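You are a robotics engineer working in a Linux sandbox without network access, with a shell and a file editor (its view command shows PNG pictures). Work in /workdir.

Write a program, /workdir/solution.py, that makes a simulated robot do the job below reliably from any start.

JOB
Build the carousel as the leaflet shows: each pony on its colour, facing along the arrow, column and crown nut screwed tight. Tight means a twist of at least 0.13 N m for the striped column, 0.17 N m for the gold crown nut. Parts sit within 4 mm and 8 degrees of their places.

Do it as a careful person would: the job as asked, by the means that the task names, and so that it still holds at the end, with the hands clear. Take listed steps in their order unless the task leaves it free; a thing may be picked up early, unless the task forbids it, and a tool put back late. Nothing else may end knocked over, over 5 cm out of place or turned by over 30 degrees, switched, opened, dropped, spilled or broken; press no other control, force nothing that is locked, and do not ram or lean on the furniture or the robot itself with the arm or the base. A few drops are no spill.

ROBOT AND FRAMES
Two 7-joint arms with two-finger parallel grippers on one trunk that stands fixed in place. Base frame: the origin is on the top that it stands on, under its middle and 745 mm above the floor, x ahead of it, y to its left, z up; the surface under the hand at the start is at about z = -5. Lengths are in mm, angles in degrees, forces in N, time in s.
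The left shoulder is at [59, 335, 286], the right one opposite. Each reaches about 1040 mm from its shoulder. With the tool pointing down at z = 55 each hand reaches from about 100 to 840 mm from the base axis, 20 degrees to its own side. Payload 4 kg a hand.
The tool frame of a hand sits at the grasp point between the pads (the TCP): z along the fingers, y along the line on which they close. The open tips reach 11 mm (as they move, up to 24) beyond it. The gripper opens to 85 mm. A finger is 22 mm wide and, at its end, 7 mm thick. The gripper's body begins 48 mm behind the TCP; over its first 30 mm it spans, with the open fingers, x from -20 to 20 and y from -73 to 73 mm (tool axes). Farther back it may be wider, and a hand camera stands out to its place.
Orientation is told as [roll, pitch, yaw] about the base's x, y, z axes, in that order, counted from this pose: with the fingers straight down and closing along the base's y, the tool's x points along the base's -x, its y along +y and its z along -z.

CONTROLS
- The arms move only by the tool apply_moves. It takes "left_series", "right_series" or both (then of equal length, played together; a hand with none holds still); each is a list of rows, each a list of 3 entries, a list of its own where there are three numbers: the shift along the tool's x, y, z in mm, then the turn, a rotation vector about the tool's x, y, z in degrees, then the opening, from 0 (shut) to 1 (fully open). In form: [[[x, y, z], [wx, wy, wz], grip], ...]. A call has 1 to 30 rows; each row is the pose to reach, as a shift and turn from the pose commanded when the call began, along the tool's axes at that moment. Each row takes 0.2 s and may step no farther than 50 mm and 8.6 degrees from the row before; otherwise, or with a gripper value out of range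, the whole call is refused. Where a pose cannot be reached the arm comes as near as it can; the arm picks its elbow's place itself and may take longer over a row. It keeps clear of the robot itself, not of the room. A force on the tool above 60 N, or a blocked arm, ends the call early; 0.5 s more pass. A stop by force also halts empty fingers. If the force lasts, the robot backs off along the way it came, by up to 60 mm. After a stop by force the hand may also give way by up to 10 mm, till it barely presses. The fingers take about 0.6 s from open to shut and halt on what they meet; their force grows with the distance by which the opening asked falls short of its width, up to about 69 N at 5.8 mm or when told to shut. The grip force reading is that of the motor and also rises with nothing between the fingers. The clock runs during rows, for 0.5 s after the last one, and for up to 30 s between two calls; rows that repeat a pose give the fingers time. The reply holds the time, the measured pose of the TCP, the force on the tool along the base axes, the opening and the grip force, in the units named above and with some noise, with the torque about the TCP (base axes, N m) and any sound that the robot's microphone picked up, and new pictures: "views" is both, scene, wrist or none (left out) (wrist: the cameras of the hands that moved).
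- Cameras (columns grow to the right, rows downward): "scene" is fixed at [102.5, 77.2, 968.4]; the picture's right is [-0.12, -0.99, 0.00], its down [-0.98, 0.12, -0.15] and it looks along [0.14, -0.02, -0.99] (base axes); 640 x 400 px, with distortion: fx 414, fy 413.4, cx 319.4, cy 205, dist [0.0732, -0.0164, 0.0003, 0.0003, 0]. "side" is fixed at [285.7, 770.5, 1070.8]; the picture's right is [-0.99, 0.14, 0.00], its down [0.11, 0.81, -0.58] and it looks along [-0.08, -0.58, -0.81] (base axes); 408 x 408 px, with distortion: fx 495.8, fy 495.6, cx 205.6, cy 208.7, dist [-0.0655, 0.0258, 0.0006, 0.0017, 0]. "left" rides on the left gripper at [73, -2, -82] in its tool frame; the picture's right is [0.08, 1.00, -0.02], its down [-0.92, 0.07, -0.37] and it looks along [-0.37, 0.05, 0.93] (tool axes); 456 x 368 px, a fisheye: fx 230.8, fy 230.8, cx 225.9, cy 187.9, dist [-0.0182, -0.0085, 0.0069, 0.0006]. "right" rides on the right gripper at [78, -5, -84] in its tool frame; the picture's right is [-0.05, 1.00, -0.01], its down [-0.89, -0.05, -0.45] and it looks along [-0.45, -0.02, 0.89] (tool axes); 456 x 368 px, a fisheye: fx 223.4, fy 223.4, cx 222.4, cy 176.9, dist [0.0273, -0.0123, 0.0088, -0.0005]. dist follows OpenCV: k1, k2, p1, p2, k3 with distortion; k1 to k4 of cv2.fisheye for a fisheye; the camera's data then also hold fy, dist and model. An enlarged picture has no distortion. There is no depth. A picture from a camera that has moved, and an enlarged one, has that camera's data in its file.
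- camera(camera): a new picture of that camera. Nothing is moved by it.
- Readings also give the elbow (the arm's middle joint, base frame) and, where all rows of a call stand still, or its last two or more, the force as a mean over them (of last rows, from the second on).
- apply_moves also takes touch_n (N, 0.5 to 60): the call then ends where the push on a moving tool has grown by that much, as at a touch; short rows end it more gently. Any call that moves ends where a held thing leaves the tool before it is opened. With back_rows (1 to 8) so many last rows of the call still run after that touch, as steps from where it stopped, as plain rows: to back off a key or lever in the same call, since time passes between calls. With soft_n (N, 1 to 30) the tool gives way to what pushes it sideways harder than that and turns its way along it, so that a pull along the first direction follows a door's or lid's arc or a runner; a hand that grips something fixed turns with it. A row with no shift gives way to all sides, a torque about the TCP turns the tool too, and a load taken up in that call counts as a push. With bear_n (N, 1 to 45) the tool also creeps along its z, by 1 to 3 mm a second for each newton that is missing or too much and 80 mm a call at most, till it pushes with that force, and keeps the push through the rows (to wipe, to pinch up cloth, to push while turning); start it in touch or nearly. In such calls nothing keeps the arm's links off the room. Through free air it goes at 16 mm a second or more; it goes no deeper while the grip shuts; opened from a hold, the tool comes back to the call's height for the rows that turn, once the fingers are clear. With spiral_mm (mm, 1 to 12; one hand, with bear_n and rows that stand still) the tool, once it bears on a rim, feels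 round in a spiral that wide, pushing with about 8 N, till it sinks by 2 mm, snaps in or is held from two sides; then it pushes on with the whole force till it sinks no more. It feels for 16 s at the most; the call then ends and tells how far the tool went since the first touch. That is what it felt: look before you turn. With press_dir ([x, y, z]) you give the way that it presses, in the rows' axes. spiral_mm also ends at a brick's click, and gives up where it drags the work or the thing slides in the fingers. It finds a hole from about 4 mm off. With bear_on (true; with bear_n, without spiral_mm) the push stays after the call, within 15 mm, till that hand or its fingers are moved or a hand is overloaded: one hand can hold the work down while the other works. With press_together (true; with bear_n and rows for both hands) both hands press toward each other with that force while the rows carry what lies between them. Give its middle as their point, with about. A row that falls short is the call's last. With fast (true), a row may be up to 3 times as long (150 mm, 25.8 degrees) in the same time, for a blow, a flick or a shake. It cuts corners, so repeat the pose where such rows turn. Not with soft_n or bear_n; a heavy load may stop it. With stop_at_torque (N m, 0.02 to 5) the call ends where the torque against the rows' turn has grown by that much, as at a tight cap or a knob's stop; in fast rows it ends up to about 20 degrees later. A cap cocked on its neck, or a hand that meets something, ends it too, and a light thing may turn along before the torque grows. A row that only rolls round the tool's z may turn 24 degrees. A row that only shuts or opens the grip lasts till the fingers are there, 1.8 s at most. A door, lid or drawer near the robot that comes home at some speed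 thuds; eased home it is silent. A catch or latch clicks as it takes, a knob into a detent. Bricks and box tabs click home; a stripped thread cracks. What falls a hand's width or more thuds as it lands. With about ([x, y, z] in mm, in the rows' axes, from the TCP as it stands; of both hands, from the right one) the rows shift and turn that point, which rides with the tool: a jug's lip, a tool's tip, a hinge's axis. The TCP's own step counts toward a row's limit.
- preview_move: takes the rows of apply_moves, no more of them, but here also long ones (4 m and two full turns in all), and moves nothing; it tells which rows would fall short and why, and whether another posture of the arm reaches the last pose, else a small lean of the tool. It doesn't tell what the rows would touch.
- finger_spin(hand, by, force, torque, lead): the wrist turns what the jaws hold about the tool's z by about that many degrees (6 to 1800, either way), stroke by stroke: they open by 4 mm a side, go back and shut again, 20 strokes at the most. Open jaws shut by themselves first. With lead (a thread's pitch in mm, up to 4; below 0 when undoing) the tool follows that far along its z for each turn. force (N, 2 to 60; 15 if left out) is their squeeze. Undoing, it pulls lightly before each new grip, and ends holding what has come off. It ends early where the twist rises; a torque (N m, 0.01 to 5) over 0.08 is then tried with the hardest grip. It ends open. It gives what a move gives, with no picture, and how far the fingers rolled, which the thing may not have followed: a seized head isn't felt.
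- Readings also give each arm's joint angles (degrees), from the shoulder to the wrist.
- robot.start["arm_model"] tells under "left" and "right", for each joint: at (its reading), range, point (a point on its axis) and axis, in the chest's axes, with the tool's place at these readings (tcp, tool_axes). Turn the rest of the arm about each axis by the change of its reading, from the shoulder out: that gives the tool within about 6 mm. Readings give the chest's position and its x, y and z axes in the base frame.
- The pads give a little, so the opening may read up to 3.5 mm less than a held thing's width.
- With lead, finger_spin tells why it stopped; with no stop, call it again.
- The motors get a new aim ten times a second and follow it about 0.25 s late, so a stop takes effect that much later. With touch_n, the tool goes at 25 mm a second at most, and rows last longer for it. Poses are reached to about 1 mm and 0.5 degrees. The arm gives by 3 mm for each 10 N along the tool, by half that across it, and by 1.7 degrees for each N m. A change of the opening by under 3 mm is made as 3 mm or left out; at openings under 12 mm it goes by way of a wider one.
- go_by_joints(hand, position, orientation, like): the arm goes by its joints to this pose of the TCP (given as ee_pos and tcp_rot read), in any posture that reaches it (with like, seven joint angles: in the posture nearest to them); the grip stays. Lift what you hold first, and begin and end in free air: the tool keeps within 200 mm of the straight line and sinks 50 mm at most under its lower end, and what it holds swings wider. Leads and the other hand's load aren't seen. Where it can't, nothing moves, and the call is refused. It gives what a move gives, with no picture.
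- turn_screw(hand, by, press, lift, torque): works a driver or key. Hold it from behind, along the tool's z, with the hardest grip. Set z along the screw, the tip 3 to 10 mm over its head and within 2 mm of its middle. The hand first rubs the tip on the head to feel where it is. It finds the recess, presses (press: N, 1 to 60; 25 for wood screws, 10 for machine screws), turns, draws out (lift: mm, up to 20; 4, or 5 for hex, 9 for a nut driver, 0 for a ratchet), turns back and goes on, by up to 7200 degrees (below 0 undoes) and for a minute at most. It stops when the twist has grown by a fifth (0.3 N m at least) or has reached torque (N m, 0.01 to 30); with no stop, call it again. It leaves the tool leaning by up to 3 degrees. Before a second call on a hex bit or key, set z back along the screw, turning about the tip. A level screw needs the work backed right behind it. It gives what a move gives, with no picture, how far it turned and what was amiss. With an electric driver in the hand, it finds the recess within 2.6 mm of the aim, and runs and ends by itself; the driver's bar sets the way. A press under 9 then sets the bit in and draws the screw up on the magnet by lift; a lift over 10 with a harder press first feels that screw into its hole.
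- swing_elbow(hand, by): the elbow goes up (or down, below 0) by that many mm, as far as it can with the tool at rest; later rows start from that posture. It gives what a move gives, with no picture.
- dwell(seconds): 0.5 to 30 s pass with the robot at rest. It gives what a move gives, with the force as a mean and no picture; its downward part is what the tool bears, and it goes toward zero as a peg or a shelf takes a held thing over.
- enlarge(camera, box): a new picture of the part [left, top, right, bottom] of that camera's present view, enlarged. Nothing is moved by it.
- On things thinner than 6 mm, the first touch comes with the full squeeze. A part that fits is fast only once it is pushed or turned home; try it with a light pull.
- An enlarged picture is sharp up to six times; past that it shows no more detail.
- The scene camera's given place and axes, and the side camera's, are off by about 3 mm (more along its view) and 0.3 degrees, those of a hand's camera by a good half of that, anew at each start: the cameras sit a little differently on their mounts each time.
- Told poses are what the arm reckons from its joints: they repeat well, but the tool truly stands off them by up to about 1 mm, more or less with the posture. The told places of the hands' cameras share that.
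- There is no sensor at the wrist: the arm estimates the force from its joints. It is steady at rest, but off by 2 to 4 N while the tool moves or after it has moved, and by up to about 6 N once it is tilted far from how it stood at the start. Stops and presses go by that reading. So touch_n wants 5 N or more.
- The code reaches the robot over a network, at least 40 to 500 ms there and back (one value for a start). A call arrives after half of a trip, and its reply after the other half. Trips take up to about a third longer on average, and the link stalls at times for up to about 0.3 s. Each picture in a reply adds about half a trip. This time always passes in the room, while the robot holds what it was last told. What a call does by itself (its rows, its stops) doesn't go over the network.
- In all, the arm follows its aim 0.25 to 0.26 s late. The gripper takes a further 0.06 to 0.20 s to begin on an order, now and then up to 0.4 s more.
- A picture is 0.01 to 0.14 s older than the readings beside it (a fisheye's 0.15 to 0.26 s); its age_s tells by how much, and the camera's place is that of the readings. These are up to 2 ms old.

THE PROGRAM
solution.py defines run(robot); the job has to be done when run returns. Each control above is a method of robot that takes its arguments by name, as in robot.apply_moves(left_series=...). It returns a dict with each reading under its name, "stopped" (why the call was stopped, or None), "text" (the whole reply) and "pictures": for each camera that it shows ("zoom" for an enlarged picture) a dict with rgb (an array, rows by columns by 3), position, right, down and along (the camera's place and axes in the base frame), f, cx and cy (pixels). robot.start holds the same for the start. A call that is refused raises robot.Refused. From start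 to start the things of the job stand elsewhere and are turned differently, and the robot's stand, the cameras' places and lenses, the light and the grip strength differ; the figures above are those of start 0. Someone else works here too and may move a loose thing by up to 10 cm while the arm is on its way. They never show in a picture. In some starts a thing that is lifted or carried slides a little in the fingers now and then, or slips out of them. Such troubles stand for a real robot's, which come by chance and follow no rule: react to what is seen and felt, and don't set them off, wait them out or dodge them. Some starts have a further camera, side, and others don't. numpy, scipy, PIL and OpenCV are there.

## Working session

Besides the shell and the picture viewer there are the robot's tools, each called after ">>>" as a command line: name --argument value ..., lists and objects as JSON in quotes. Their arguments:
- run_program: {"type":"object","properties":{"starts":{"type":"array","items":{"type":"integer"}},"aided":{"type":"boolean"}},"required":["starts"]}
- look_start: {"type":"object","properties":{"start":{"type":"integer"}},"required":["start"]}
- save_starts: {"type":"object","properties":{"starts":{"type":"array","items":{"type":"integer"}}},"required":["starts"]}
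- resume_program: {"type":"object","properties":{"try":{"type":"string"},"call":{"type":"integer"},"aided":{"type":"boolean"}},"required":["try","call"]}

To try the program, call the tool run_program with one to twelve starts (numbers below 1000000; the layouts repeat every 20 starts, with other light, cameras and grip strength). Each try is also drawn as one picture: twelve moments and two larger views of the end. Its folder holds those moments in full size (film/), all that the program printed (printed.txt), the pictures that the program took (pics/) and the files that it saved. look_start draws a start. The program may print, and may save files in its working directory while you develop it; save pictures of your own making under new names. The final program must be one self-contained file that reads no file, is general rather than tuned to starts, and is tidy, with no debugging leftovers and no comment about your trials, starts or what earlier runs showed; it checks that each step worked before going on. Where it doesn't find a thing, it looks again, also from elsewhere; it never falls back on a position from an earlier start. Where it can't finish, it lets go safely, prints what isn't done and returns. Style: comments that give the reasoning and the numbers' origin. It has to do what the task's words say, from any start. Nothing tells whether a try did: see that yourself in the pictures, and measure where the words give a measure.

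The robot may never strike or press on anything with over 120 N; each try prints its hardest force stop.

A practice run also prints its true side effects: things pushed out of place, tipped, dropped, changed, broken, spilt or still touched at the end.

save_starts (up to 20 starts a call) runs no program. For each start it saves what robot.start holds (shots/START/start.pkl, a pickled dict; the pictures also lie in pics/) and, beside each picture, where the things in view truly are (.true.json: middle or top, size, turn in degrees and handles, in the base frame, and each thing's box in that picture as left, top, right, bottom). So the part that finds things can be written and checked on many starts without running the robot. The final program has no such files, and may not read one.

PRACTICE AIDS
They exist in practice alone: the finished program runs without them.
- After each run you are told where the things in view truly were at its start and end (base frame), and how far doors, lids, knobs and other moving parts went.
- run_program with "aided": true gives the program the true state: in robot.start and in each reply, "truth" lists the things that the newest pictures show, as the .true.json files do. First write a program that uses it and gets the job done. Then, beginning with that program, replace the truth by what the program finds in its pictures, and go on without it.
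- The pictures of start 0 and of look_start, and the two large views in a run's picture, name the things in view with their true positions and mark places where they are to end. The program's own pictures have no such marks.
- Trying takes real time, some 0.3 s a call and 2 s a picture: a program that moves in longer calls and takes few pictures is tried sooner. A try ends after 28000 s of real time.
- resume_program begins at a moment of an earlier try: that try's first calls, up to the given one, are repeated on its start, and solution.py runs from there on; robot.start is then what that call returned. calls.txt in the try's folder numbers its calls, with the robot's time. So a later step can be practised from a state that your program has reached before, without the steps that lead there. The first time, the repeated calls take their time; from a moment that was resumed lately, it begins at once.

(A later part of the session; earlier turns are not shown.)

```bash
cd /workdir && cat src/f_bench.py
```

```text
# --------------------------------------------------------------- workplace

# Shares of an outline that lie on edges. The true part reaches 0.4 to 0.9, an empty
# place under 0.2, and the best look-alike in a whole picture seldom over 0.45.
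FAINT, LIKELY, SURE = 0.3, 0.42, 0.62
FLAT = [6, 6, 0.3, 0, 0, 5]    # a fit's freedom for a thing that can only have slid on its floor


class Bench:
    """Where things are, and the looking and travelling that goes with knowing it."""

    def __init__(self, robot):
        self.robot = robot
        self.arms = [Arm(robot, side) for side in ("left", "right")]
        self.parked = set()
        self.size = np.ones(3)
        self.poses = {}    # of the things that are not in a hand
        self.known = set()    # things whose place a close look has confirmed
        self.handled = set()    # things that a hand has been at, which may lie in any attitude
        self.views = []    # in which the last thing was measured
        self.built = ["platform"]
        self.trunk = Thing("trunk", trunk_shape(), np.eye(4))
        self.wary = True    # keeps the hands away from the table's ends
        self.mishaps = []    # arms and tool poses with which something went wrong

    def thing(self, name, pose=None):
        return Thing(name, KINDS[name].shape, self.poses.get(name) if pose is None else pose, self.size)

    def others(self, *names):
        """All that can be in the way of a hand or a look, but for the named things."""
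        if "board" not in self.poses:    # till then, all below the hands' starting height
            return [self.trunk, Thing("unknown", Shape([("wood", block((100, 900), (-700, 700), (0, 215)))]), np.eye(4))]
        things = [self.thing(name) for name in self.poses if name not in names]
        if "board" not in names:
            things.append(Thing("board", surroundings_shape(self.wary), self.poses["board"], self.size))
        # The floor is known to 1.5 mm, and a fingertip may touch it.
        return [self.trunk] + [t.at(shift(z=-1.5) @ t.pose) if t.name == "board" else t for t in things]

    # Travelling.

    def room(self, arm, pose, enough):
        """The clearance of a hand and its load at a pose."""
        bodies = [arm.hand(pose)] + ([arm.load.at(pose @ arm.load.pose)] if arm.load else [])
        return min(body.clearance(self.others(), enough) for body in bodies)

    def distrust(self, arm, pose):
        """A cost that makes the next attempt differ from those that failed."""
        return 5 * min(3, sum(other is arm and np.linalg.norm((pose - bad)[:2, 3]) < 30 and apart(pose, bad)[1] < 20
                              for other, bad in self.mishaps))

    def route(self, arm, goal):
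        """The lowest clear way to a pose: a rise, a swing by the joints to a pose above the goal, and its angles."""
        start = arm.pose[2, 3]
        heights = sorted([start, *np.arange(min(start, goal[2, 3]), 480, 30)])
        for berth, height in itertools.product((15, 5, 0.5), heights):
            rise, last = max(0, height - start), shift(z=max(0, height - goal[2, 3])) @ goal
            joints, strain = arm.chain.posture(last)
            if strain < math.inf and (rise < 80 or arm.chain.posture(shift(z=rise) @ arm.pose)[1] < math.inf):
                change = joints - arm.joints
                shares = np.linspace(0, 1, 3 + int(np.abs(change).max() / 12 + apart(arm.pose, last)[0] / 40))
                if all(self.room(arm, shift(z=rise * (1 - share)) @ arm.chain.forward(arm.joints + share * change), berth)
                       >= berth for share in shares[berth < 1:]):
                    return rise, last, joints
        raise NoWay(f"no clear way for the {arm.side} hand")

    def travel(self, arm, goal):
        self.park(*[other for other in self.arms if other is not arm])
        self.parked.discard(arm)
        try:
            self.transit(arm, goal)
        except Setback:
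            self.mishaps.append((arm, goal))
            raise

    def clear_line(self, arm, start, end):
        return all(self.room(arm, between(start, end, share), 5) >= 5 for share in np.linspace(0.1, 0.9, 7))

    def step_out(self, arm):
        """Draws a hand out of a corner, halfway to the open air over the work."""
        for rise in range(0, 300, 30):
            start = shift(z=rise) @ arm.pose
            end = between(start, frame((380, 0, 300), start[:3, :3]), 0.5)
            if self.clear_line(arm, start, end):
                with contextlib.suppress(NoWay):    # part of the way helps too
                    self.insist(arm.slide(start) or arm.slide(end))
                return

    def swing_over(self, arm, goal):
        for _ in range(4):    # the swing is only known exactly from where it starts
            rise, last, joints = self.route(arm, goal)
            if rise < 2:
                break
            self.insist(arm.slide(shift(z=rise) @ arm.pose))
        self.insist(arm.swing(last, joints))

    def transit(self, arm, goal):
        far, angle = apart(arm.pose, goal)
        if far > 160 or angle > 25 or far + angle > 12 and not self.clear_line(arm, arm.pose, goal):
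            for attempt in range(3):
                if attempt or far > 130 and arm.hand().clearance([self.trunk], 40) < 40:
                    self.step_out(arm)
                try:
                    self.swing_over(arm, goal)
                    break
                except NoWay:
                    if attempt == 2:
                        raise
        if max(apart(arm.pose, goal)) > 2:
            near = self.room(arm, goal, 40) < 40    # something may have been moved there meanwhile
            self.insist(arm.slide(goal, **({"touch_n": 1.5 * TOUCH} if near else {})))

    @staticmethod
    def insist(stopped):
        if stopped:
            raise Setback(stopped)

    def park(self, *arms):
        """Takes arms out to their sides, clear of each other and of the scene camera's view."""
        for arm in arms:
            if arm not in self.parked:
                side = np.sign(arm.chain.shoulder[1])
                self.transit(arm, upright((200, 572 * side, 380), 150 * side) @ POINTING_DOWN)
                self.parked.add(arm)

    # Finding things roughly.

    def scene_view(self, points):
        lens = self.robot.start["pictures"]["scene"]
        picture = enlarge(self.robot, "scene", lens, camera_pose(lens), points)
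        return [View(picture)] if picture else []

    def vantage(self, target, height, offsets, marks=(), name=None):
        """An arm, and poses that bring its camera that high over the target, and aside by each of the offsets."""
        options = []
        for arm, yaw, rise, slant in itertools.product(self.arms, range(0, 360, 45), (0, 50, 100), (0.05, 0.35, 0.65, 1)):
            hand = turn(Z, yaw) @ POINTING_DOWN
            poses = [frame(target + (height + rise) * Z) @ hand @ frame((slant * height, offset, 0) - arm.mount[:3, 3])
                     for offset in offsets]
            cost = (max(arm.chain.posture(pose)[1] + self.distrust(arm, pose) for pose in poses)
                    + rise / 15 + apart(arm.pose, hand)[1] / 90
                    + 6 * abs(slant - 0.35) + 4 * (arm in self.parked) - np.sign(arm.chain.shoulder[1]) * target[1] / 60)
            if cost < math.inf:
                options.append((cost, arm, poses))
        best = (math.inf,)
        for cost, arm, poses in sorted(options, key=lambda option: option[0]):
            if cost < best[0] and all(arm.hand(pose, OPEN).clearance(self.others(), 25) >= 25 for pose in poses):
                for pose in poses if len(marks) else ():
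                    hidden = [other.hides((pose @ arm.mount)[:3, 3], marks) for other in self.others(name, "board")]
                    cost += 15 * np.any(hidden, axis=0).mean()
                best = min(best, (cost, arm, poses), key=lambda option: option[0])
        if best[0] == math.inf:
            raise Setback("no hand can look there")
        return best[1], sorted(best[2], key=lambda pose: apart(best[1].pose, pose)[0])

    def sweep(self, near):
        """Batches of views of the whole workplace: the scene camera's, then the hands', from near this point outwards."""
        board = self.poses.get("board", upright((300, 0, 0), -90))
        self.park(*self.arms)
        yield [view for x, y in itertools.product((-260, 0, 260), (-190, 40))
               for view in self.scene_view(place(board, block((x - 185, x + 185), (y - 165, y + 165), [20])))]
        stations = place(board, block((-300, -150, 0, 150, 300), (-220, -70, 80), [0]))
        for station in sorted(stations, key=lambda point: np.linalg.norm(point - near)):
            try:
                arm, (pose,) = self.vantage(station, 340, [0])
                self.travel(arm, pose)
                arm.set_fingers(OPEN)
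                yield [arm.look(station + block((-125, 125), (-125, 125), [40]))]
            except Setback:
                continue

    def resting_poses(self, name, view, pixel, others):
        """How a part at this pixel can stand or lie: on the board, on a wide thing there, or as high as it stood."""
        kind, poses = KINDS[name], []
        floors = [self.poses["board"][2, 3] if "board" in self.poses else 0]
        for other in others:
            share = other.meets(view.eye, view.on_plane(pixel[None], floors[0]))[0]
            if other.name in ("platform", "canopy") and share < 1:
                floors.append(floors[0] + (1 - share) * (view.eye[2] - floors[0]))
        if name in SEATS and name in self.poses and lean(self.poses[name]) < 7 and self.poses[name][2, 3] > floors[0] + 10:
            floors.append(self.poses[name][2, 3])
        for floor, attitude in itertools.product(floors, (np.eye(4), *kind.lies)):
            rest = self.thing(name).grounded(attitude)
            yaws = np.arange(0, 360 if lean(rest) else max(kind.period, 1), np.clip(480 / kind.shape.radius, 3, 15))
            poses += [upright((0, 0, floor), yaw) @ rest for yaw in yaws]
        return poses

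    def spot(self, name, views, wrong=()):
        """The best match for a part in these views, and how good it is. Places found wrong before are left out."""
        kind, part, spots = KINDS[name], self.thing(name), []
        others = self.others(*(self.built if name in self.built else [name]))[1:] if "board" in self.poses else []
        board = self.poses.get("board", upright((300, 0, 0), -90))
        for view in views:
            pixels, strengths = colour_spots(view, kind.colour, kind.patch)
            points = view.on_plane(pixels, board[2, 3] + 16)
            x, y, _ = place(inverse(board), points).T
            strengths *= (np.abs(x) < 460) & (y > -380) & (y < 200)
            for other in others:    # there the colour is more likely the other thing's own
                strengths[other.hides(view.eye, points)] *= 0.2
            spots += [(strength, pixel, view) for strength, pixel in zip(strengths, pixels) if strength > 0]
        spots = sorted(spots, key=lambda entry: -entry[0])[:4 + len(views)]
        best = (None, 0.0)
        for propped, (_, pixel, view) in itertools.product(range(1 + (name in self.handled)), spots):
            if best[1] > (SURE if propped else SURE + 0.1):
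                break
            if propped:
                ray = np.vstack([view.on_plane(pixel[None], board[2, 3] + height) for height in (10, 25, 40, 55)])
                guesses, spread = tumble(part, [view], kind.colour, ray), [4, 4, 8, 10, 10, 10]
            else:
                rests = self.resting_poses(name, view, pixel, others)
                guesses, spread = set_at(part, view, pixel, kind.colour, rests), [4, 4, 4, 4, 4, 6]
            thing, match = best_fit(guesses, [view], spread, others, None, 4 * kind.shape.slack, (0.04 * (not others), 0))
            if (match > best[1] and all(np.linalg.norm(thing.middle - point) > 20 for point in wrong)
                    and (not name.endswith("pony") or has_colour(thing, view, kind.colour, PONY_COLOURS))):
                best = thing, match
        return best

    def survey(self):
        """Finds the platform, the board under it and all parts, to a few millimetres."""
        matches = dict.fromkeys(PARTS, 0.0)
        for views in self.sweep(np.array([300, 250, 0])):
            if "board" not in self.poses and not self.spot_board(views):
                continue
            for name in PARTS:
                if matches[name] < SURE:
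                    thing, match = self.spot(name, views)
                    if match > max(matches[name], LIKELY):
                        self.poses[name], matches[name] = thing.pose, match
            if min(matches.values()) > 0.5:
                break
        if "platform" not in self.poses:
            raise Setback("the platform is not to be seen")
        # The close look shows how far the distant camera is off, for the other things too.
        rough = self.poses["platform"][:3, 3]
        error = self.locate("platform").pose[:3, 3] - rough
        error[:2] *= np.linalg.norm(error[:2]) < 10
        for name in self.poses.keys() - {"platform"}:
            self.poses[name] = frame(error) @ self.poses[name]
        self.poses["board"][2, 3] = self.poses["platform"][2, 3] - DECK * self.size[2]

    def spot_board(self, views):
        platform, match = self.spot("platform", views)
        if match < LIKELY:
            return False
        self.size = platform.size
        # The platform is set out on the board, its teal arrow to the right.
        guesses = [self.thing("board", platform.pose @ upright((0, 20, -DECK), yaw)) for yaw in (0, -5, 5)]
        board, _ = best_fit(align(guesses, views, grid(12, 9, 9, 0), count=3), views, [10, 10, 0.5, 0, 0, 3],
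                            reach=20, size_spread=(0.01, 0))
        self.poses["board"] = upright(board.pose[:3, 3], heading(board.pose))
        return True

    # Measuring them.

    def note(self, thing):
        """Records where a thing was seen; what is built moves as one and stays level."""
        if thing.name in self.built:
            old = self.poses[thing.name]
            change = upright(thing.pose[:3, 3], askew(thing.name, inverse(old) @ thing.pose)) @ frame(-old[:3, 3])
            for name in self.built:
                pose = change @ self.poses[name]
                self.poses[name] = upright(pose[:3, 3], heading(pose))
        else:
            self.poses[thing.name] = thing.pose

    def measure(self, guess):
        """Measures a part in two close views, 120 mm apart. Tells whether it is there."""
        name, others = guess.name, self.others(guess.name)
        corners = guess.to_base(guess.shape.corners)
        arm, poses = self.vantage(guess.middle, 165 + np.ptp(corners[:, 2]) / 2, (-60, 60), corners[::5], name)
        views = []
        for pose in poses:
            self.travel(arm, pose)
            arm.set_fingers(OPEN)
            if arm.mount_match < 0.65:
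                arm.calibrate()
            views.append(arm.look(guess.surround(25)))
        # The kit's width is taken from its widest part, its height from its tallest.
        size_spread = (0.02 * (name == "platform" and len(self.built) == 1), 0.05 * (name == "column"))
        thing, match = guess, 0.0
        for other in self.guesses(guess, views, others):
            for reach in (8, 3):
                other, share = fit(other, views, [5, 5, 5, 8, 8, 8], others, reach=reach, size_spread=size_spread)
            if share > match:
                thing, match = other, share
            if match >= SURE:
                break
        off = inverse(guess.pose) @ thing.pose
        stayed = name in self.known and max(np.linalg.norm(off[:3, 3]), lean(off), abs(askew(name, off))) < 8
        if match < (FAINT if stayed else SURE - 0.07):
            return False
        self.known.add(name)
        self.size, self.views = thing.size, views
        self.note(thing)
        board, match = fit(self.thing("board"), views, [2, 2, 0, 0, 0, 0.2], self.others("board"), frame(thing.middle), 8)
        if match > FAINT and name != "platform":
            self.note(board)
        return True

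    def guesses(self, first, views, others):
        """Where to look for a part in close views: near the first guess, in any resting pose, in any attitude."""
        yield from align([first], views, grid(1.4 * first.shape.slack, 5, 5, 4), others)
        colour, tried = KINDS[first.name].colour, [first]
        for view in views:
            other, match = self.spot(first.name, [view])
            if match > FAINT:
                tried += align([other], views, np.outer(np.arange(-70, 30, 1.5), unit(other.middle - view.eye)), others)
                yield tried[-1]
        if first.name in self.handled:
            points = [thing.to_base(thing.shape.anchor(colour)) + grid(8, 1, 1, 3) for thing in tried]
            yield from tumble(first, views, colour, np.vstack(points))

    def locate(self, name):
        """Measures a part where it was last seen, or else searches for it."""
        last = self.poses.get(name)
        if last is not None and self.measure(self.thing(name)):
            return self.thing(name)
        self.known.discard(name)
        near, wrong = (self.poses["platform"] if last is None else last)[:3, 3], []
        nearby = [[arm.look(near + block((-130, 130), (-130, 130), [0]))] for arm in self.arms if arm not in self.parked]
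        for views in itertools.chain(nearby, self.sweep(near)):
            guess, match = self.spot(name, views, wrong)
            if match > LIKELY:
                poses = dict(self.poses)
                self.note(guess)
                with contextlib.suppress(Setback):
                    if self.measure(guess):
                        return self.thing(name)
                self.poses = poses
                wrong.append(guess.middle)
        raise Setback(f"the {name} is not to be found")
```

```bash
cd /workdir && cat src/g_handling.py
```

```text
# ---------------------------------------------------------------- handling

HOVER = 38.0    # from this far above its grip the hand's camera sees a part past the fingers
# Offsets at which a part is tried, a little closer together than twice the 0.6 mm of play in the narrowest fit.
PECKS = [(0, 0, 0)] + [point for ring in (1, 2, 3) for point in lathe([(1.1 * ring, 0)], np.arange(0, 360, 60 / ring))]


@dataclasses.dataclass
class Plan:
    arm: Arm
    grip: Grip
    hold: np.ndarray    # the tool in the part's frame
    seat: Seat


def stands(thing):
    return lean(thing.pose) < (30 if KINDS[thing.name].side_grips else 75)


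def upper_side(thing):
    """The azimuth, about its own axis, that a lying part turns up."""
    return math.degrees(math.atan2(thing.pose[2, 1], thing.pose[2, 0]))


def entry(grip, seat):
    """How far the hand brings a part in. Where the pads lie along its foot, it slides the rest of the way."""
    return min(seat.depth, 5) if grip.over and grip.height < 30 else seat.depth


def makeshift_holds(thing):
    """Grips from above, anywhere on a lying part where the pads meet two opposite points."""
    cloud = thing.shape.along_edges(1)
    cells = np.unique(np.round(cloud[:, ::2] / 14), axis=0, return_inverse=True)[1].ravel()
    holds = {}    # one for each place and direction
    for cell, yaw, tilt in itertools.product(set(cells), range(0, 180, 15), (0, -22, 22, -45, 45)):
        pose = upright(thing.to_base(cloud[cells == cell].mean(0)), yaw) @ turn(Y, tilt) @ POINTING_DOWN
        aside = 6.2 * np.sign(tilt)    # a tilted pad takes the part with its lower corner
        x, y, z = place(inverse(pose), thing.to_base(cloud)).T
        covered = np.minimum(11 - np.abs(x - aside), 3 - z)    # by how much the pads' rim lies beyond each point
        row = np.sort(np.r_[0, y[covered > -1]])
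        run = next(run for run in np.split(row, 1 + np.flatnonzero(np.diff(row) > 18)) if run[-1] >= 0)
        held = (covered > 1) & (y >= run[0]) & (y <= run[-1])    # up to the next gaps that admit a finger
        if held.any() and 4 < np.ptp(y[held]) < OPEN - 10:
            low, high = y[held].min(), y[held].max()
            a, b = (np.c_[x, z][held & (np.abs(y - side) < 0.5)] for side in (low, high))
            wedge, skew = np.ptp(run) - (high - low), np.linalg.norm(a[:, None] - b, axis=2).min() / (high - low)
            if wedge < 2 and skew < 0.3:
                hold = inverse(thing.pose) @ pose @ shift(y=(low + high) / 2)
                ahead, _, height = hold[:3, 3] / thing.size
                grip = Grip(height, high - low, 3, 8, over=1, ahead=ahead, toll=4 * wedge + 15 * skew + (high - low) / 10)
                holds[ahead // 8, height // 8, yaw, tilt] = grip, hold @ shift(aside, 0, grip.bite - tip_reach(grip.width))
    return [(grip, hold @ turn(Z, spin)) for grip, hold in holds.values() for spin in (0, 180)]


class Handler(Bench):
    """Takes parts up and puts them down."""

    def goal(self, seat):
        return self.thing(seat.base).bear(seat.pose)

    # Choosing how.

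    def holds(self, thing, rough):
        """The grips that suit a part as it stands or lies, each with the tool's pose in the part's frame."""
        kind = KINDS[thing.name]
        if stands(thing):
            holds = [(kind.top_grip, kind.top_grip.tool_pose(self.size, azimuth, tilt))
                     for tilt in kind.top_grip.tilts if rough or not tilt for azimuth in range(0, 360, 45 if tilt else 15)]
        else:
            holds, skyward = makeshift_holds(thing) if rough else [], thing.pose[2, :3]
            for grip in kind.side_grips + (kind.rough_grips if rough else ()):
                point = frame(grip.point * self.size)
                holds += [(grip, point @ turn(skyward, swivel) @ inverse(point)
                           @ grip.tool_pose(self.size, upper_side(thing), tilt, spin))
                          for swivel, tilt, spin in itertools.product(grip.swivels, grip.tilts, (0, 180))]
        return [(grip, hold) for grip, hold in holds    # the fingers must meet nothing else of the part
                if thing.clearance([self.arms[0].hand(thing.pose @ hold, grip.width + max(3, grip.gape - 8))], 1) > 0.2]

    def awkwardness(self, arm, grip, pose, name, limit=30):
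        """What speaks against a tool pose and the way down to it: strained joints and little room (inf: no way)."""
        poses = [shift(z=rise) @ pose for rise in (1, 20, 45, 80)]
        cost = max(arm.chain.posture(pose)[1] for pose in poses[::3]) + (180 - lean(pose)) / 15
        opening, others = round(grip.width + grip.gape), self.others(name)
        for shape, least, ample in ((gripper_shape(opening, 4), 3, 15), (gripper_shape(opening, 0, 4), 0.5, 3)):
            gap = ample
            for pose in poses:
                if gap > least and cost < limit:
                    gap = Thing("hand", shape, pose).clearance(others, gap)
            cost += 2 * (ample / gap - 1) if gap > least else math.inf
        return cost + self.distrust(arm, poses[0]) if cost < limit else math.inf

    def takes(self, thing, rough=False):
        """The ways to take a part, the least awkward first."""
        takes = [(self.awkwardness(arm, grip, thing.pose @ hold, thing.name) + grip.toll + 3 * (arm in self.parked),
                  arm, grip, hold) for grip, hold in self.holds(thing, rough) for arm in self.arms]
        return sorted(takes, key=lambda take: take[0])

    def plan(self, thing, takes, seats):
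        """The least awkward way to bring a part to one of the seats, or None."""
        best, least, known = None, 55, {}
        for (first, arm, grip, hold), seat in itertools.product(takes, seats):
            if first > least:
                break
            goal = self.goal(seat)
            cost = first + seat.toll + sum(np.divide(apart(thing.pose, goal), (100, 120)))
            eye = (goal @ hold @ arm.mount)[:3, 3]
            mouth = place(goal, lathe([(12, seat.depth + 2)], range(0, 360, 45)))
            cost += 30 * max(0, 0.8 - unit(eye - mouth.mean(0))[2])    # an error in height misleads a slanting look
            if cost < least and seat.base == "platform" and "column" in self.built:
                cost += 5 * self.thing("column").hides(eye, mouth).mean()
            worst = 0
            for angle in np.linspace(0, seat.sweep, 1 + math.ceil(abs(seat.sweep) / 30)):
                if cost + worst < least:
                    pose = shift(z=seat.depth - entry(grip, seat)) @ goal @ turn(Z, angle) @ hold
                    key = (arm, grip.width, *pose.round(1).flat)
                    if key not in known:
                        known[key] = self.awkwardness(arm, grip, pose, thing.name, least - first)
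                    worst = max(worst, known[key])
            if cost + worst < least:
                best, least = Plan(arm, grip, hold, seat), cost + worst
        return best

    def free_spots(self, thing, attitude=np.eye(4)):
        """Seats on the board's roomiest spots, for a part in this attitude."""
        rest = thing.grounded(attitude)
        seats = [Seat("board", shift(x, y) @ rest) for x in range(-120, 301, 30) for y in range(-90, 91, 30)
                 if math.dist((x, y), DOWEL[:2, 3]) > thing.shape.radius + 20]
        others = self.others(thing.name, "board")

        def drawback(seat):    # a hand that points down gets no nearer to its shoulder than 250 mm
            goal = self.goal(seat)
            cramp = sum(max(0, 290 - np.linalg.norm(goal[:2, 3] - arm.chain.shoulder[:2])) for arm in self.arms)
            return cramp + apart(thing.pose, goal)[0] / 20 - thing.at(goal).clearance(others, 70)

        chosen = []
        for seat in sorted(seats, key=drawback):
            if (len(chosen) < 6 and all(apart(seat.pose, other.pose)[0] > 50 for other in chosen)
                    and thing.at(self.goal(seat)).clearance(others, 8) >= 8):
                chosen.append(seat)
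        return [seat.turned(yaw) for seat in chosen for yaw in range(0, 360, 30)]

    def rests(self, thing):
        """Seats where a part can wait, standing if it can."""
        if thing.name.endswith("pony"):
            seats = [Seat("board", stand @ turn(Z, yaw), 13.5) for stand in PONY_STANDS for yaw in range(0, 360, 90)]
            return [seat for seat in seats if thing.at(self.goal(seat)).clearance(self.others(thing.name, "board"), 5) >= 5]
        if thing.name == "pennant":
            return [Seat("board", PENNANT_STAND @ turn(Z, yaw), 13.5) for yaw in range(0, 360, 30)]
        seats = self.free_spots(thing)
        if thing.name == "nut" and not stands(thing):    # it is squat, and rights itself from a lean of up to 40 degrees
            attitude = turn(np.cross(thing.pose[:3, 2], Z), lean(thing.pose) - 22) @ frame(axes=thing.pose[:3, :3])
            seats += [dataclasses.replace(seat, toll=4) for seat in self.free_spots(thing, attitude)]
        return seats

    def lay_bys(self, thing):
        """Seats where a part can lie such that a hand can set it upright from there.

        A part that is propped up is tipped by up to 35 degrees, and falls the rest of the way. The seats
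        leave 6 mm for fingertips that reach below the part.
        """
        kind, attitude = KINDS[thing.name], frame(axes=thing.pose[:3, :3])
        face = place(attitude, unit(attitude[2, :3] * (not kind.period, 1, 0)))    # that is to look up
        tip, angle = np.cross(face, Z), math.degrees(math.acos(face[2]))
        seats = []
        for seat in self.free_spots(thing, turn(tip, angle) @ attitude):
            flat, grip = thing.at(self.goal(seat)), kind.side_grips[0]
            pose = flat.pose @ grip.tool_pose(self.size, upper_side(flat), 55)
            toll = min(self.awkwardness(arm, grip, pose, thing.name) for arm in self.arms)
            for fall in (max(0, angle - 35), angle):
                rest = thing.grounded(seat.pose @ turn(tip @ attitude[:3, :3], -fall))
                seats.append(Seat("board", shift(z=6) @ rest, toll=toll + fall / 7))
        return seats

    # Doing it.

    def sight(self, arm, thing, spread):
        """A part as the hand's camera sees it from where the hand is."""
        views, others = [arm.look(thing.surround(20))], self.others(thing.name)
        seen, match = best_fit([thing, *align([thing], views, grid(2.2, 6, 6, 0), others)], views, spread, others, reach=4)
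        if match < (FAINT if np.linalg.norm(seen.middle - thing.middle) < 3 else LIKELY):
            raise Setback(f"the {thing.name} is not where it was")
        self.note(seen)
        return seen

    def close_on(self, plan, thing):
        arm, grip = plan.arm, plan.grip
        arm.set_fingers(0)
        if not arm.grips() or not -7 < arm.width - grip.width * self.size[0] < grip.gape / 2:
            raise Setback(f"the fingers missed the {thing.name}")
        # The pads bring the part to their middle and its axis parallel to them.
        pose = inverse(arm.pose) @ thing.pose
        point = place(pose, grip.point * self.size)
        righting = turn(np.cross(Y, pose[:3, 2]), math.degrees(pose[1, 2]) * (abs(pose[1, 2]) < 0.3))
        arm.load = thing.at(frame(point * (1, 0, 1)) @ righting @ frame(-point) @ pose)
        del self.poses[thing.name]

    def grasp(self, plan, thing):
        arm, grip = plan.arm, plan.grip
        way = thing.pose[:3, 2] if stands(thing) else Z
        above = (thing.shape.high[2] - grip.height) * stands(thing)
        arm.set_fingers(grip.width + grip.gape)
        self.travel(arm, frame(max(HOVER, above + grip.bite + 15) * way) @ thing.pose @ plan.hold)
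        thing = self.sight(arm, thing, [3, 3, 0.3, 1, 1, 3])
        self.handled |= {thing.name} - {"nut"}    # the nut is too round to stay propped
        pose = thing.pose @ plan.hold
        for height in (above + grip.bite + 15, 3):
            self.insist(arm.slide(frame(height * way) @ pose, 5, touch_n=TOUCH))
        if grip.over:    # a thin part is only held safely with the tips next to the floor
            if arm.slide(shift(z=-2) @ pose, 0.7, touch_n=TOUCH):
                arm.play([shift(z=0.3 * arm.force[2] + 0.5) @ arm.pose])
        else:
            self.insist(arm.slide(pose))
        self.close_on(plan, thing)

    def check_load(self, plan, views):
        """Measures how the load hangs in the fingers: it may have slid in them, or swung round."""
        arm = plan.arm
        load = arm.load.at(arm.pose @ arm.load.pose)
        about = frame(load.to_base(plan.grip.point), arm.pose[:3, :3])
        for rolls, pitches in (([0], [0]), (range(-15, 16, 5), range(-42, 43, 6))):
            guesses = [load.at(about @ turn(X, roll) @ turn(Y, pitch) @ inverse(about) @ load.pose)
                       for roll in rolls for pitch in pitches]
            guesses = [load, *align(guesses, views, grid(2, 4, 0, 3) @ arm.pose[:3, :3].T, count=5)]
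            seen, match = best_fit(guesses, views, [1, 0.3, 1, 1 + max(rolls) / 5, 6, 6], (), about, 5, lead=0.12)
            if match > LIKELY:
                arm.load = seen.at(inverse(arm.pose) @ seen.pose)
                return seen
        return load

    def aim(self, plan, height, aside=0.0):
        """Brings the load that high over its seat's mouth, and measures both in one picture."""
        arm, seat = plan.arm, plan.seat
        rise = shift(z=seat.depth * self.size[2] + height)
        self.travel(arm, rise @ self.goal(seat) @ inverse(arm.load.pose) @ shift(x=-aside))
        load, mouth = arm.load.at(arm.pose @ arm.load.pose), place(self.goal(seat), seat.depth * Z)
        around = (-115, 115) if seat.base == "board" and seat.depth else (-45, 45)    # the fingers hide a single stand
        views = [arm.look(np.vstack([mouth + block(around, around, (-50 * bool(aside), 0))]
                                    + ([] if aside else [load.surround(10)])))]
        if not aside:
            load = self.check_load(plan, views)
        if seat.depth and (aside or load.name != "canopy"):
            base, others = self.thing(seat.base), self.others(seat.base, "board") + [load]
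            guesses = [base, *align([base], views, grid(2.5, 6, 6, 0), others)]
            base, match = best_fit(guesses, views, FLAT, others, frame(mouth), 5, lead=0.12)
            if match > FAINT:
                self.note(base)
            elif len(base.outline(views[0], 1, others)[0]) > 80:    # else too little of it shows, and touch must tell
                raise Setback(f"the {seat.base} is not where it was")

    def line_up(self, plan):
        """Brings the load over its seat, and returns the tool's pose for when it is in."""
        arm, seat, name = plan.arm, plan.seat, plan.arm.load.name
        if name == "canopy":    # it hides all that is under it
            self.aim(plan, 20, 105)
        for _ in range(3):
            before = self.goal(seat) @ inverse(arm.load.pose)
            self.aim(plan, 18)
            if seat.sweep == STROKE and lean(plan.hold @ arm.load.pose) > 8:
                raise Setback(f"the {name} hangs too crooked to be screwed in")
            if max(apart(before, self.goal(seat) @ inverse(arm.load.pose))) < 3:
                break
        return self.goal(seat) @ inverse(arm.load.pose)

    def put(self, plan):
        """Carries the load to its seat and lets it down till it is borne."""
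        self.insist(plan.arm.slide(shift(z=25) @ plan.arm.pose, 6))
        if not (self.start_thread if plan.seat.sweep == STROKE else self.lower)(plan):
            raise Setback(f"the {plan.arm.load.name} does not go down")

    def peck(self, arm, aim, level, beyond=14):
        """Lets the load down from above a level till it is borne; tells how far above the aim that is."""
        if arm.pose[2, 3] < aim[2, 3] + level + 6:
            arm.slide(shift(z=aim[2, 3] + level + 5 - arm.pose[2, 3]) @ arm.pose)
        if not (arm.settle(shift(z=level + 3) @ aim) or arm.slide(shift(z=-beyond) @ aim, 1, touch_n=TOUCH)):
            raise Setback(f"nothing bears the {arm.load.name}")
        return arm.pose[2, 3] - aim[2, 3]

    def lower(self, plan):
        """Pecks for the seat's mouth in rings round the aim, and afresh at a step inside it."""
        home, offsets, way = self.line_up(plan), list(PECKS), entry(plan.grip, plan.seat) * self.size[2]
        rim = level = clear = plan.seat.depth * self.size[2]
        while offsets:
            aim = frame(offsets.pop(0)) @ home
            height = self.peck(plan.arm, aim, clear, 14 if way else 50)
            if height < (rim - way + min(way / 2, 4) if way else 10):
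                return True
            if height < level - 5:
                home, level, offsets = aim, height, list(PECKS)
            elif height > level + 8:
                break
            rim, clear = max(rim, height), height
        return False

    def start_thread(self, plan):
        """Sets the load on its thread by sight, as pecking about would shift the loose platform.

        It is on when it has sunk into the mouth, or when it holds against a light pull.
        """
        arm, depth = plan.arm, plan.seat.depth
        for share in (0.5, 0.7, 0.9):
            height = self.peck(arm, self.line_up(plan), depth)
            if height < share * depth or arm.slide(shift(z=20) @ arm.pose, 2, touch_n=TOUCH):
                return height > -5
        return False

    def put_aside(self, plan, origin):
        """Gets rid of the load without dropping it: at a rest, where it came from, or else on what is under it."""
        arm, board = plan.arm, self.thing("board")
        back = Seat("board", frame(board.to_own(origin[:3, 3]), board.pose[:3, :3].T @ origin[:3, :3]), toll=10)
        for _ in range(3):
            thing = arm.load.at(arm.pose @ arm.load.pose)
            rest = self.plan(thing, [(0, arm, plan.grip, inverse(arm.load.pose))], self.rests(thing) + [back])
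            if rest and arm.grips():
                try:
                    return self.put(rest)
                except Setback:
                    self.mishaps.append((arm, arm.pose))
        if arm.grips():
            arm.slide(shift(z=-arm.pose[2, 3]) @ arm.pose, 5, touch_n=TOUCH)

    def release(self, plan):
        arm = plan.arm
        if arm.load:
            self.poses[arm.load.name], arm.load = arm.pose @ arm.load.pose, None
            arm.relax()
        arm.set_fingers(plan.grip.width + plan.grip.gape)

    def withdraw(self, plan):
        """Empties the hand, whatever has happened, and draws it back."""
        self.release(plan)
        plan.arm.slide(plan.arm.pose @ shift(z=-60), 15)
```

```bash
cd /workdir && cat src/h_job.py; cat dev/build.py; cat dev/tail.py; cat dev/ed.py
```

```text
# --------------------------------------------------------------------- job

def sits(off):
    """Whether a part at this pose from its seat is in it: near the seat, nothing else holds it upright at that height."""
    return np.linalg.norm(off[:2, 3]) < 15 and -THREAD - 7 < off[2, 3] < 3 and lean(off) < 7


class Job(Handler):
    def __init__(self, robot):
        super().__init__(robot)
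        self.tight = set()
        self.shaken = False    # the carousel may have been shifted or turned

    def screw(self, plan, thread):
        """Screws the load down the rest of its thread, stroke by stroke, till it has twice held more than is asked.

        The torque reading wanders by 0.07 N m, so its zero is taken both from the free turning and from opening the
        fingers on the spot. The platform stands loose and turns along at 0.1 to 0.2 N m, and at 0.02 more for each
        newton that presses it down. But the press uses up the pads' friction, so several presses are tried.
        """
        arm, name = plan.arm, plan.arm.load.name
        top = place(arm.pose @ arm.load.pose, plan.hold[:3, 3])    # on the part's axis, level with the TCP
        free, held, turned, stroke = arm.twists[-6:], [], 0, 0

        def due():
            return top - min(thread, PITCH * turned / 360) * Z

        def twist(degrees, press):
            nonlocal turned, stroke
            if not arm.load or stroke > -STROKE - 30 or arm.pose[2, 3] < due()[2] - 3:    # the pads creep under a press
                self.release(plan)
                level = upright(due(), heading(arm.pose) + 180) @ POINTING_DOWN
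                back = [turn(Z, angle) for angle in steps(-stroke, 20)]
                self.insist(arm.slide(level) or arm.play([arm.pose @ roll for roll in back]) or arm.slide(level @ back[-1]))
                self.close_on(plan, self.thing(name, arm.pose @ inverse(plan.hold)))
                stroke = 0
            turned, stroke = turned + degrees, stroke + degrees
            point = place(arm.pose @ arm.load.pose, plan.hold[:3, 3])
            poses = [upright((*top[:2], point[2]), angle) @ frame(-point) @ arm.pose for angle in steps(-degrees, 8)]
            self.insist(arm.play(poses, **({"bear_n": press} if press else {})))
            return arm.twists[-1]

        while PITCH * turned / 360 < thread - 2.7:    # the stop is still more than a turn away
            free.append(twist(43, 6))
        while PITCH * turned / 360 < thread + 5:
            free.append(twist(8, 9))
            if free[-1] < np.median(free) + 0.1:
                continue
            for count in itertools.count():
                reading = arm.twists[-1]
                self.release(plan)
                held.append(reading - (arm.twists[-1] + np.median(free)) / 2)
                if sum(value > TIGHT[name] + 0.04 for value in held) == 2:    # that measure is off by 0.04
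                    return
                if sum(value > 0.1 for value in held) == 14:
                    return print(f"the {name} is at its stop, but the pads slip at about {max(held):.2f} N m")
                if count and np.mean(held[-2:]) < 0.09:    # it still turns freely
                    break
                twist((15, 8)[count % 2], (7, 4, 12)[count % 3])    # a fresh grip has up to 10 degrees of slack
        raise Setback(f"the {name} does not come tight")

    def misfit(self, thing):
        """A part's pose from its final seat, as the views that measured it show both."""
        seat = SEATS[thing.name]
        if seat.base in self.built:
            under = frame((thing.pose - self.goal(seat))[:3, 3] * (1, 1, 0))
            # Above the deck, a part at its seat's height shows where the carousel has got to.
            if sits(inverse(self.goal(seat) if seat.base == "platform" else under @ self.goal(seat)) @ thing.pose):
                self.note(self.thing(seat.base, under @ self.poses[seat.base]))
                base, match = fit(self.thing(seat.base), self.views, [2, 2, 1, 0, 0, 5], self.others(seat.base))
                if match > LIKELY:
                    self.note(base)
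        return inverse(self.goal(seat)) @ thing.pose

    def choose(self, thing, off):
        """The plan for a part's next move: a turn in its seat, into its seat, upright, or else to where there is room."""
        name, seat = thing.name, SEATS[thing.name]
        if sits(off):
            seat = dataclasses.replace(seat.turned(heading(off)), sweep=seat.sweep or -askew(name, off))
            return self.plan(thing, self.takes(thing), [seat])
        if stands(thing):
            takes, yaws = self.takes(thing, not seat.sweep), np.arange(0, 360, KINDS[name].period or 15)
        else:    # only the pennant goes straight from lying to its seat, where it is turned afterwards
            takes, yaws = self.takes(thing), range(0, 360 * (name == "pennant"), 15)
        return (self.plan(thing, takes, [seat.turned(yaw) for yaw in yaws]) or self.plan(thing, takes, self.rests(thing))
                or self.plan(thing, self.takes(thing, True), self.rests(thing) if stands(thing) else self.lay_bys(thing)))

    def move(self, thing, off):
        plan = self.choose(thing, off)
        if plan is None:
            self.wary = False
            raise Setback(f"no hand gets at the {thing.name}")
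        try:
            self.grasp(plan, thing)
            origin = plan.arm.pose @ plan.arm.load.pose
            try:
                if not sits(off):
                    self.put(plan)
            except Setback:
                self.mishaps.append((plan.arm, plan.arm.pose))
                self.put_aside(plan, origin)
                raise
            if plan.seat.sweep == STROKE:
                self.shaken = True
                self.screw(plan, max(0, THREAD + off[2, 3] * sits(off)))
                self.tight.add(thing.name)
            elif sits(off):
                self.insist(plan.arm.slide(plan.arm.pose @ turn(Z, -plan.seat.sweep)))
        except Setback:
            self.mishaps.append((plan.arm, thing.pose @ plan.hold))
            raise
        finally:
            self.withdraw(plan)

    def set_upright(self, name):
        """Stands a lying part up. Tells whether it was seen to stand already."""
        thing = self.locate(name)
        if not stands(thing):
            self.move(thing, self.misfit(thing))
        return stands(thing)

    def advance(self, name):
        """Brings a part one move nearer to its place. Tells whether it was seen to be there already."""
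        expected = name in self.tight or name in self.poses and sits(inverse(self.goal(SEATS[name])) @ self.poses[name])
        thing = self.locate(name)
        off = self.misfit(thing)
        if expected and not sits(off):    # it must not be lifted before the platform has been looked for too
            raise Setback(f"the {name} is not seen in its seat")
        if not sits(off) or abs(askew(name, off)) > 7 or name in TIGHT.keys() - self.tight:
            self.move(thing, off)
            return False
        # A part that looks alike in several turns passes on the heading of what bears it.
        self.poses[name] = self.goal(SEATS[name]) @ upright(off[:3, 3] * Z, askew(name, off))
        self.built.append(name)
        return True

    def find_carousel(self):
        self.shaken = False
        self.locate("canopy" if "canopy" in self.built else "platform")
        if "canopy" in self.built:    # the nut can turn the two by different amounts
            self.measure(self.thing("platform"))

    def persist(self, step, name, attempts):
        """Repeats a step till it reports success."""
        for _ in range(attempts):
            try:
                if self.shaken:
                    self.find_carousel()
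                if step(name):
                    return True
            except Setback as trouble:
                print(trouble)
                self.shaken = True
        return False

    def build(self):
        self.survey()
        nut_stands = False
        for name in SEATS:
            if name in ("column", "canopy") and not nut_stands:    # before it rolls away, or the canopy overhangs it
                nut_stands = self.persist(self.set_upright, "nut", 5)
            if not self.persist(self.advance, name, 14):
                raise Setback(f"the {name} could not be fitted")


def run(robot):
    job = Job(robot)
    try:
        job.build()
    except Setback as trouble:
        print(f"{trouble}; not done:", ", ".join(name for name in SEATS if name not in job.built))
# build.py [final] [stop=NAME] [tries=N] [resume=RUNDIR:CALL] [extra=FILE]
import sys,glob,pickle,zlib,base64
o=dict(a.partition('=')[::2] for a in sys.argv[1:])
s=''.join(open(f).read() for f in sorted(glob.glob('/workdir/src/*.py')))
if 'final' not in o:
    res=None
    if 'resume' in o:
        d,c=o['resume'].split(':'); S=pickle.load(open(f'/workdir/runs/{d}/dump.pkl','rb'))['states']
        res=base64.b64encode(zlib.compress(pickle.dumps((S[int(c)],S['start'])))).decode()
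    s+=f"\nSTOP_AT={o.get('stop')!r}; MAX_TRIES={o.get('tries',99)}; RESUME={res!r}\n"+open('/workdir/dev/tail.py').read()
    if 'extra' in o: s+=open(o['extra']).read()
compile(s,'solution.py','exec'); open('/workdir/solution.py','w').write(s); print(len(s.splitlines()),'lines')


# ===================================================== development tail
import pickle, time, base64, zlib, sys, traceback
np.set_printoptions(precision=1, suppress=True, linewidth=220)
class DEV:
    calls = 0; clock = 0; truth = {}; when = {}; shots = 0; job = None; depth = 0; saved = {}; log = open("log.txt", "w"); last = None; cpu = time.process_time()
def say(*a, loud=False):
    text = f"[{DEV.calls:4d} {DEV.clock:6.1f}] " + " " * DEV.depth + " ".join(f"{x:.2f}" if isinstance(x, float) else str(x) for x in a)
    DEV.log.write(text + "\n"); DEV.log.flush()
    if loud: sys.stdout.write(text + "\n")
def print(*a): DEV.said = getattr(DEV, "said", 0) + 1; say("!!", *a, loud=DEV.said < 3 or 'not done' in str(a))
def ptxt(p): return f"{p[:3, 3]} yaw {heading(p):.1f} lean {lean(p):.1f}"
KEY = {"nut": "crown nut", "board": "work board", "platform": "carousel platform", "column": "striped column", "canopy": "striped canopy", "pennant": "blue pennant"}
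def take_truth(r):
    for t in r.get("truth") or []:
        DEV.truth[t["name"]] = t; DEV.when[t["name"]] = DEV.calls
def vs_truth(th):
    k = KEY.get(th.name, th.name.replace(" pony", " carousel pony"))
    for n, t in DEV.truth.items():
        if k in n:
            return f"| err {th.middle - t['centre']} yaw {wrap(heading(th.pose) - t['yaw']):.0f} tilt {t['tilt']} age {DEV.calls - DEV.when[n]}"
    return ""
class Proxy:
    def __init__(self, robot):
        self._r = robot; self.start = robot.start; self.Refused = robot.Refused; take_truth(robot.start)
    def __getattr__(self, name):
        f = getattr(self._r, name)
        def g(**kw):
            DEV.calls += 1
            try: r = f(**kw)
            except self.Refused as e:
                DEV.calls -= 1; say("REFUSED", name, str(e)[:150], {k: np.round(v) for k, v in kw.items() if k in ("position", "orientation", "like")}, "hand" in kw and np.round(DEV.last[kw["hand"] + "_joint angles"])); raise
            DEV.last = r
            DEV.clock = r.get("clock", DEV.clock); take_truth(r)
            if r.get("stopped"): say("stopped:", r["stopped"][:110])
            for k in r:
                if k not in self.start and r[k] and not any(w in k for w in ("truth", "mean force", "joints allow", "stopped", "stops so far")): say("EXTRA", k, r[k])
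            for line in r.get("text", "").splitlines():
                if any(w in line for w in ("sound", "heard", "thud", "crack", "click")): say("SOUND", line[:200])
            if "bear_n" in kw:
                sd = "left" if "left_series" in kw else "right"
                say("bear_n", kw["bear_n"], round(kw[sd + "_series"][-1][1][2]), r[sd + "_ee_pos"], r[sd + "_wrist_force"], "q7", r[sd + "_joint angles"][6], "T", r[sd + "_ft_torque"][2])
            return r
        return g
def overlay(view, th, text, others):
    k = 400 / max(view.rgb.shape[:2]) * 1.5
    im = cv2.resize(np.clip(view.rgb[:, :, ::-1], 0, 255).astype(np.uint8), None, fx=k, fy=k, interpolation=cv2.INTER_CUBIC)
    P, N, col, _ = th.outline(view, 1.5, others)
    if len(P):
        w = max(0.3, 0.7 * view.grain(P.mean(0))); off, ev = edges_across(view, P, N, col, 3 * w + 1); E = (ev * np.exp(-0.5 * (off / w)**2)).max(1)
        for (u, v), e in zip((view.pixels(P) + 0.5) * k - 0.5, E):
            cv2.circle(im, (int(u * 8), int(v * 8)), 10, (255, 255, 0) if e > 0.5 else (0, 0, 255), -1, cv2.LINE_AA, 3)
    cv2.putText(im, text, (3, 20), 0, 0.7, (0, 255, 255), 2)
    return im
_fit = fit
def fit(thing, views, spread, others=(), *a, **kw):
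    out, match = _fit(thing, views, spread, others, *a, **kw)
    f = sys._getframe(1)
    while f.f_code.co_name in ("<genexpr>", "<listcomp>", "refine", "best_fit"): f = f.f_back
    who = f.f_code.co_name
    if who not in ("spot",) and kw.get("reach") != 8:
        DEV.shots += 1
        say(f"fit#{DEV.shots} {who} {thing.name} m={match:.2f} moved {out.middle - thing.middle}", ptxt(out.pose), vs_truth(out))
        for i, v in enumerate(views[:2] if thing.name != "board" or who != "measure" else []):
            cv2.imwrite(f"f{DEV.shots:03d}_{i}.jpg", overlay(v, out, f"{DEV.shots} {who} {thing.name} {match:.2f}", others))
    return out, match
def traced(cls, name, before=None, after=None):
    f = getattr(cls, name)
    def g(self, *a, **kw):
        if before: say(name, before(self, *a, **kw))
        DEV.depth += 1
        try: r = f(self, *a, **kw)
        finally: DEV.depth -= 1
        if after: say(name, "->", after(self, r, *a, **kw))
        return r
    setattr(cls, name, g)
_View = View.__init__
def _vinit(self, picture, offset=(0, 0, 0), hands=()):
    _View(self, picture, offset, hands)
    arm = next((a for a in DEV.job.arms if hands and np.allclose(a.pose, hands[0].pose)), None)
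    DEV.saved[DEV.calls] = dict(picture, rgb=cv2.imencode(".jpg", picture["rgb"], [1, 96])[1], offset=offset, tool=arm and arm.pose, width=arm and arm.width,
                                truth=DEV.last.get("truth"), state=state_of(DEV.job), side=arm and arm.side)
View.__init__ = _vinit
def state_of(job):
    return dict(poses={k: v.copy() for k, v in job.poses.items()}, size=job.size.copy(), built=list(job.built), tight=set(job.tight), parked=[a.side for a in job.parked],
                arms={a.side: (a.mount_error, a.mount_match, a.opening, a.load and (a.load.name, a.load.pose)) for a in job.arms}, calls=DEV.calls)
traced(Arm, "swing", after=lambda s, r, g, j: f"{s.side} {ptxt(s.pose)} q {s.joints.round()} like {j.round()}")
traced(Arm, "set_fingers", after=lambda s, r, o: f"{s.side} {o:.1f} reads {s.width} gf {DEV.last.get(s.side + '_gripper_force')} T {s.twists[-1]}")
traced(Arm, "calibrate", after=lambda s, r: f"{s.side} {s.mount_error} {s.mount_match:.2f}")
_slide = Arm.slide
def _sl(s, goal, stride=25.0, **o):
    r = _slide(s, goal, stride, **o)
    if o and (stride < 25 or r or "bear_n" in o): say("slide", o, "left", goal[:3, 3] - s.pose[:3, 3], ptxt(s.pose), "F", s.force, f"T {s.twists[-1]:.2f} w {s.width}")
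    return r
Arm.slide = _sl
traced(Bench, "spot", after=lambda s, r, name, views, *a, **k: f"{name} m={r[1]:.2f} " + (ptxt(r[0].pose) + vs_truth(r[0]) if r[0] else ""))
traced(Bench, "measure", lambda s, g: g.name, lambda s, r, g: f"{r} size {np.array2string(s.size, precision=3)}")
traced(Handler, "plan", after=lambda s, r, th, seats, *a: r and f"{r.arm.side} h{r.grip.height} tool {ptxt(th.pose @ r.hold)} to {r.seat.base} tool {ptxt(s.goal(r.seat) @ r.hold)} cpu {time.process_time() - DEV.cpu:.0f}")
for _n in ("grasp", "put", "release", "withdraw"): traced(Handler, _n, lambda *a: "")
traced(Job, "screw", lambda *a: "", lambda s, r, *a: s.tight)
traced(Job, "misfit", after=lambda s, r, th: f"{th.name} {ptxt(r)}")
STATES = {}
def _adv(s, name):
    STATES[DEV.calls] = state_of(s)
    if name == STOP_AT: raise KeyboardInterrupt
    DEV.tries = getattr(DEV, "tries", []) + [name]
    if DEV.tries.count(name) > MAX_TRIES: raise KeyboardInterrupt
    return name
traced(Job, "advance", _adv); traced(Job, "set_upright", lambda s, name: STATES.update({DEV.calls: state_of(s)}))
_init = Job.__init__
def _jinit(self, robot):
    DEV.job = self
    if RESUME:
        st, start = pickle.loads(zlib.decompress(base64.b64decode(RESUME)))
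        pics = {c: robot.camera(camera=c)["pictures"][c] for c in ("scene", "left", "right")}
        robot.start = {**start, **robot.start, "pictures": pics}
    _init(self, robot)
    STATES["start"] = {k: v for k, v in robot.start.items() if k not in ("pictures", "truth")}
    if RESUME:
        self.poses, self.size, self.built, self.tight = st["poses"], st["size"], st["built"], st["tight"]; DEV.calls += st["calls"]
        for a in self.arms:
            a.mount_error, a.mount_match, a.opening, _ = st["arms"][a.side]
            if a.side in st["parked"]: self.parked.add(a)
        self.survey = lambda: None
        for n in self.built: SEATS.pop(n, None)
Job.__init__ = _jinit
_run = run
def run(robot):
    try:
        _run(Proxy(robot))
    except KeyboardInterrupt:
        say("halted", loud=True)
    except Exception:
        say(traceback.format_exc()[-900:], loud=True)
    say("built", len(DEV.job.built) - 1, "tries", len(getattr(DEV, "tries", [])), f"cpu {time.process_time() - DEV.cpu:.0f} pics {len(DEV.saved)}", loud=True)
    pickle.dump(dict(views=DEV.saved, states=STATES), open("dump.pkl", "wb"))
def sub(f,a,b):
    f='/workdir/'+f if '/' in f else __import__('glob').glob(f'/workdir/src/{f}*')[0]
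    s=open(f).read(); assert s.count(a)==1,(f,s.count(a),a); open(f,'w').write(s.replace(a,b))

def cut(f,a,b,new):
    """replace from a up to (not including) b"""
    import glob
    f=glob.glob(f'/workdir/src/{f}*')[0]; s=open(f).read(); i=s.index(a); j=s.index(b,i); open(f,'w').write(s[:i]+new+s[j:])
```

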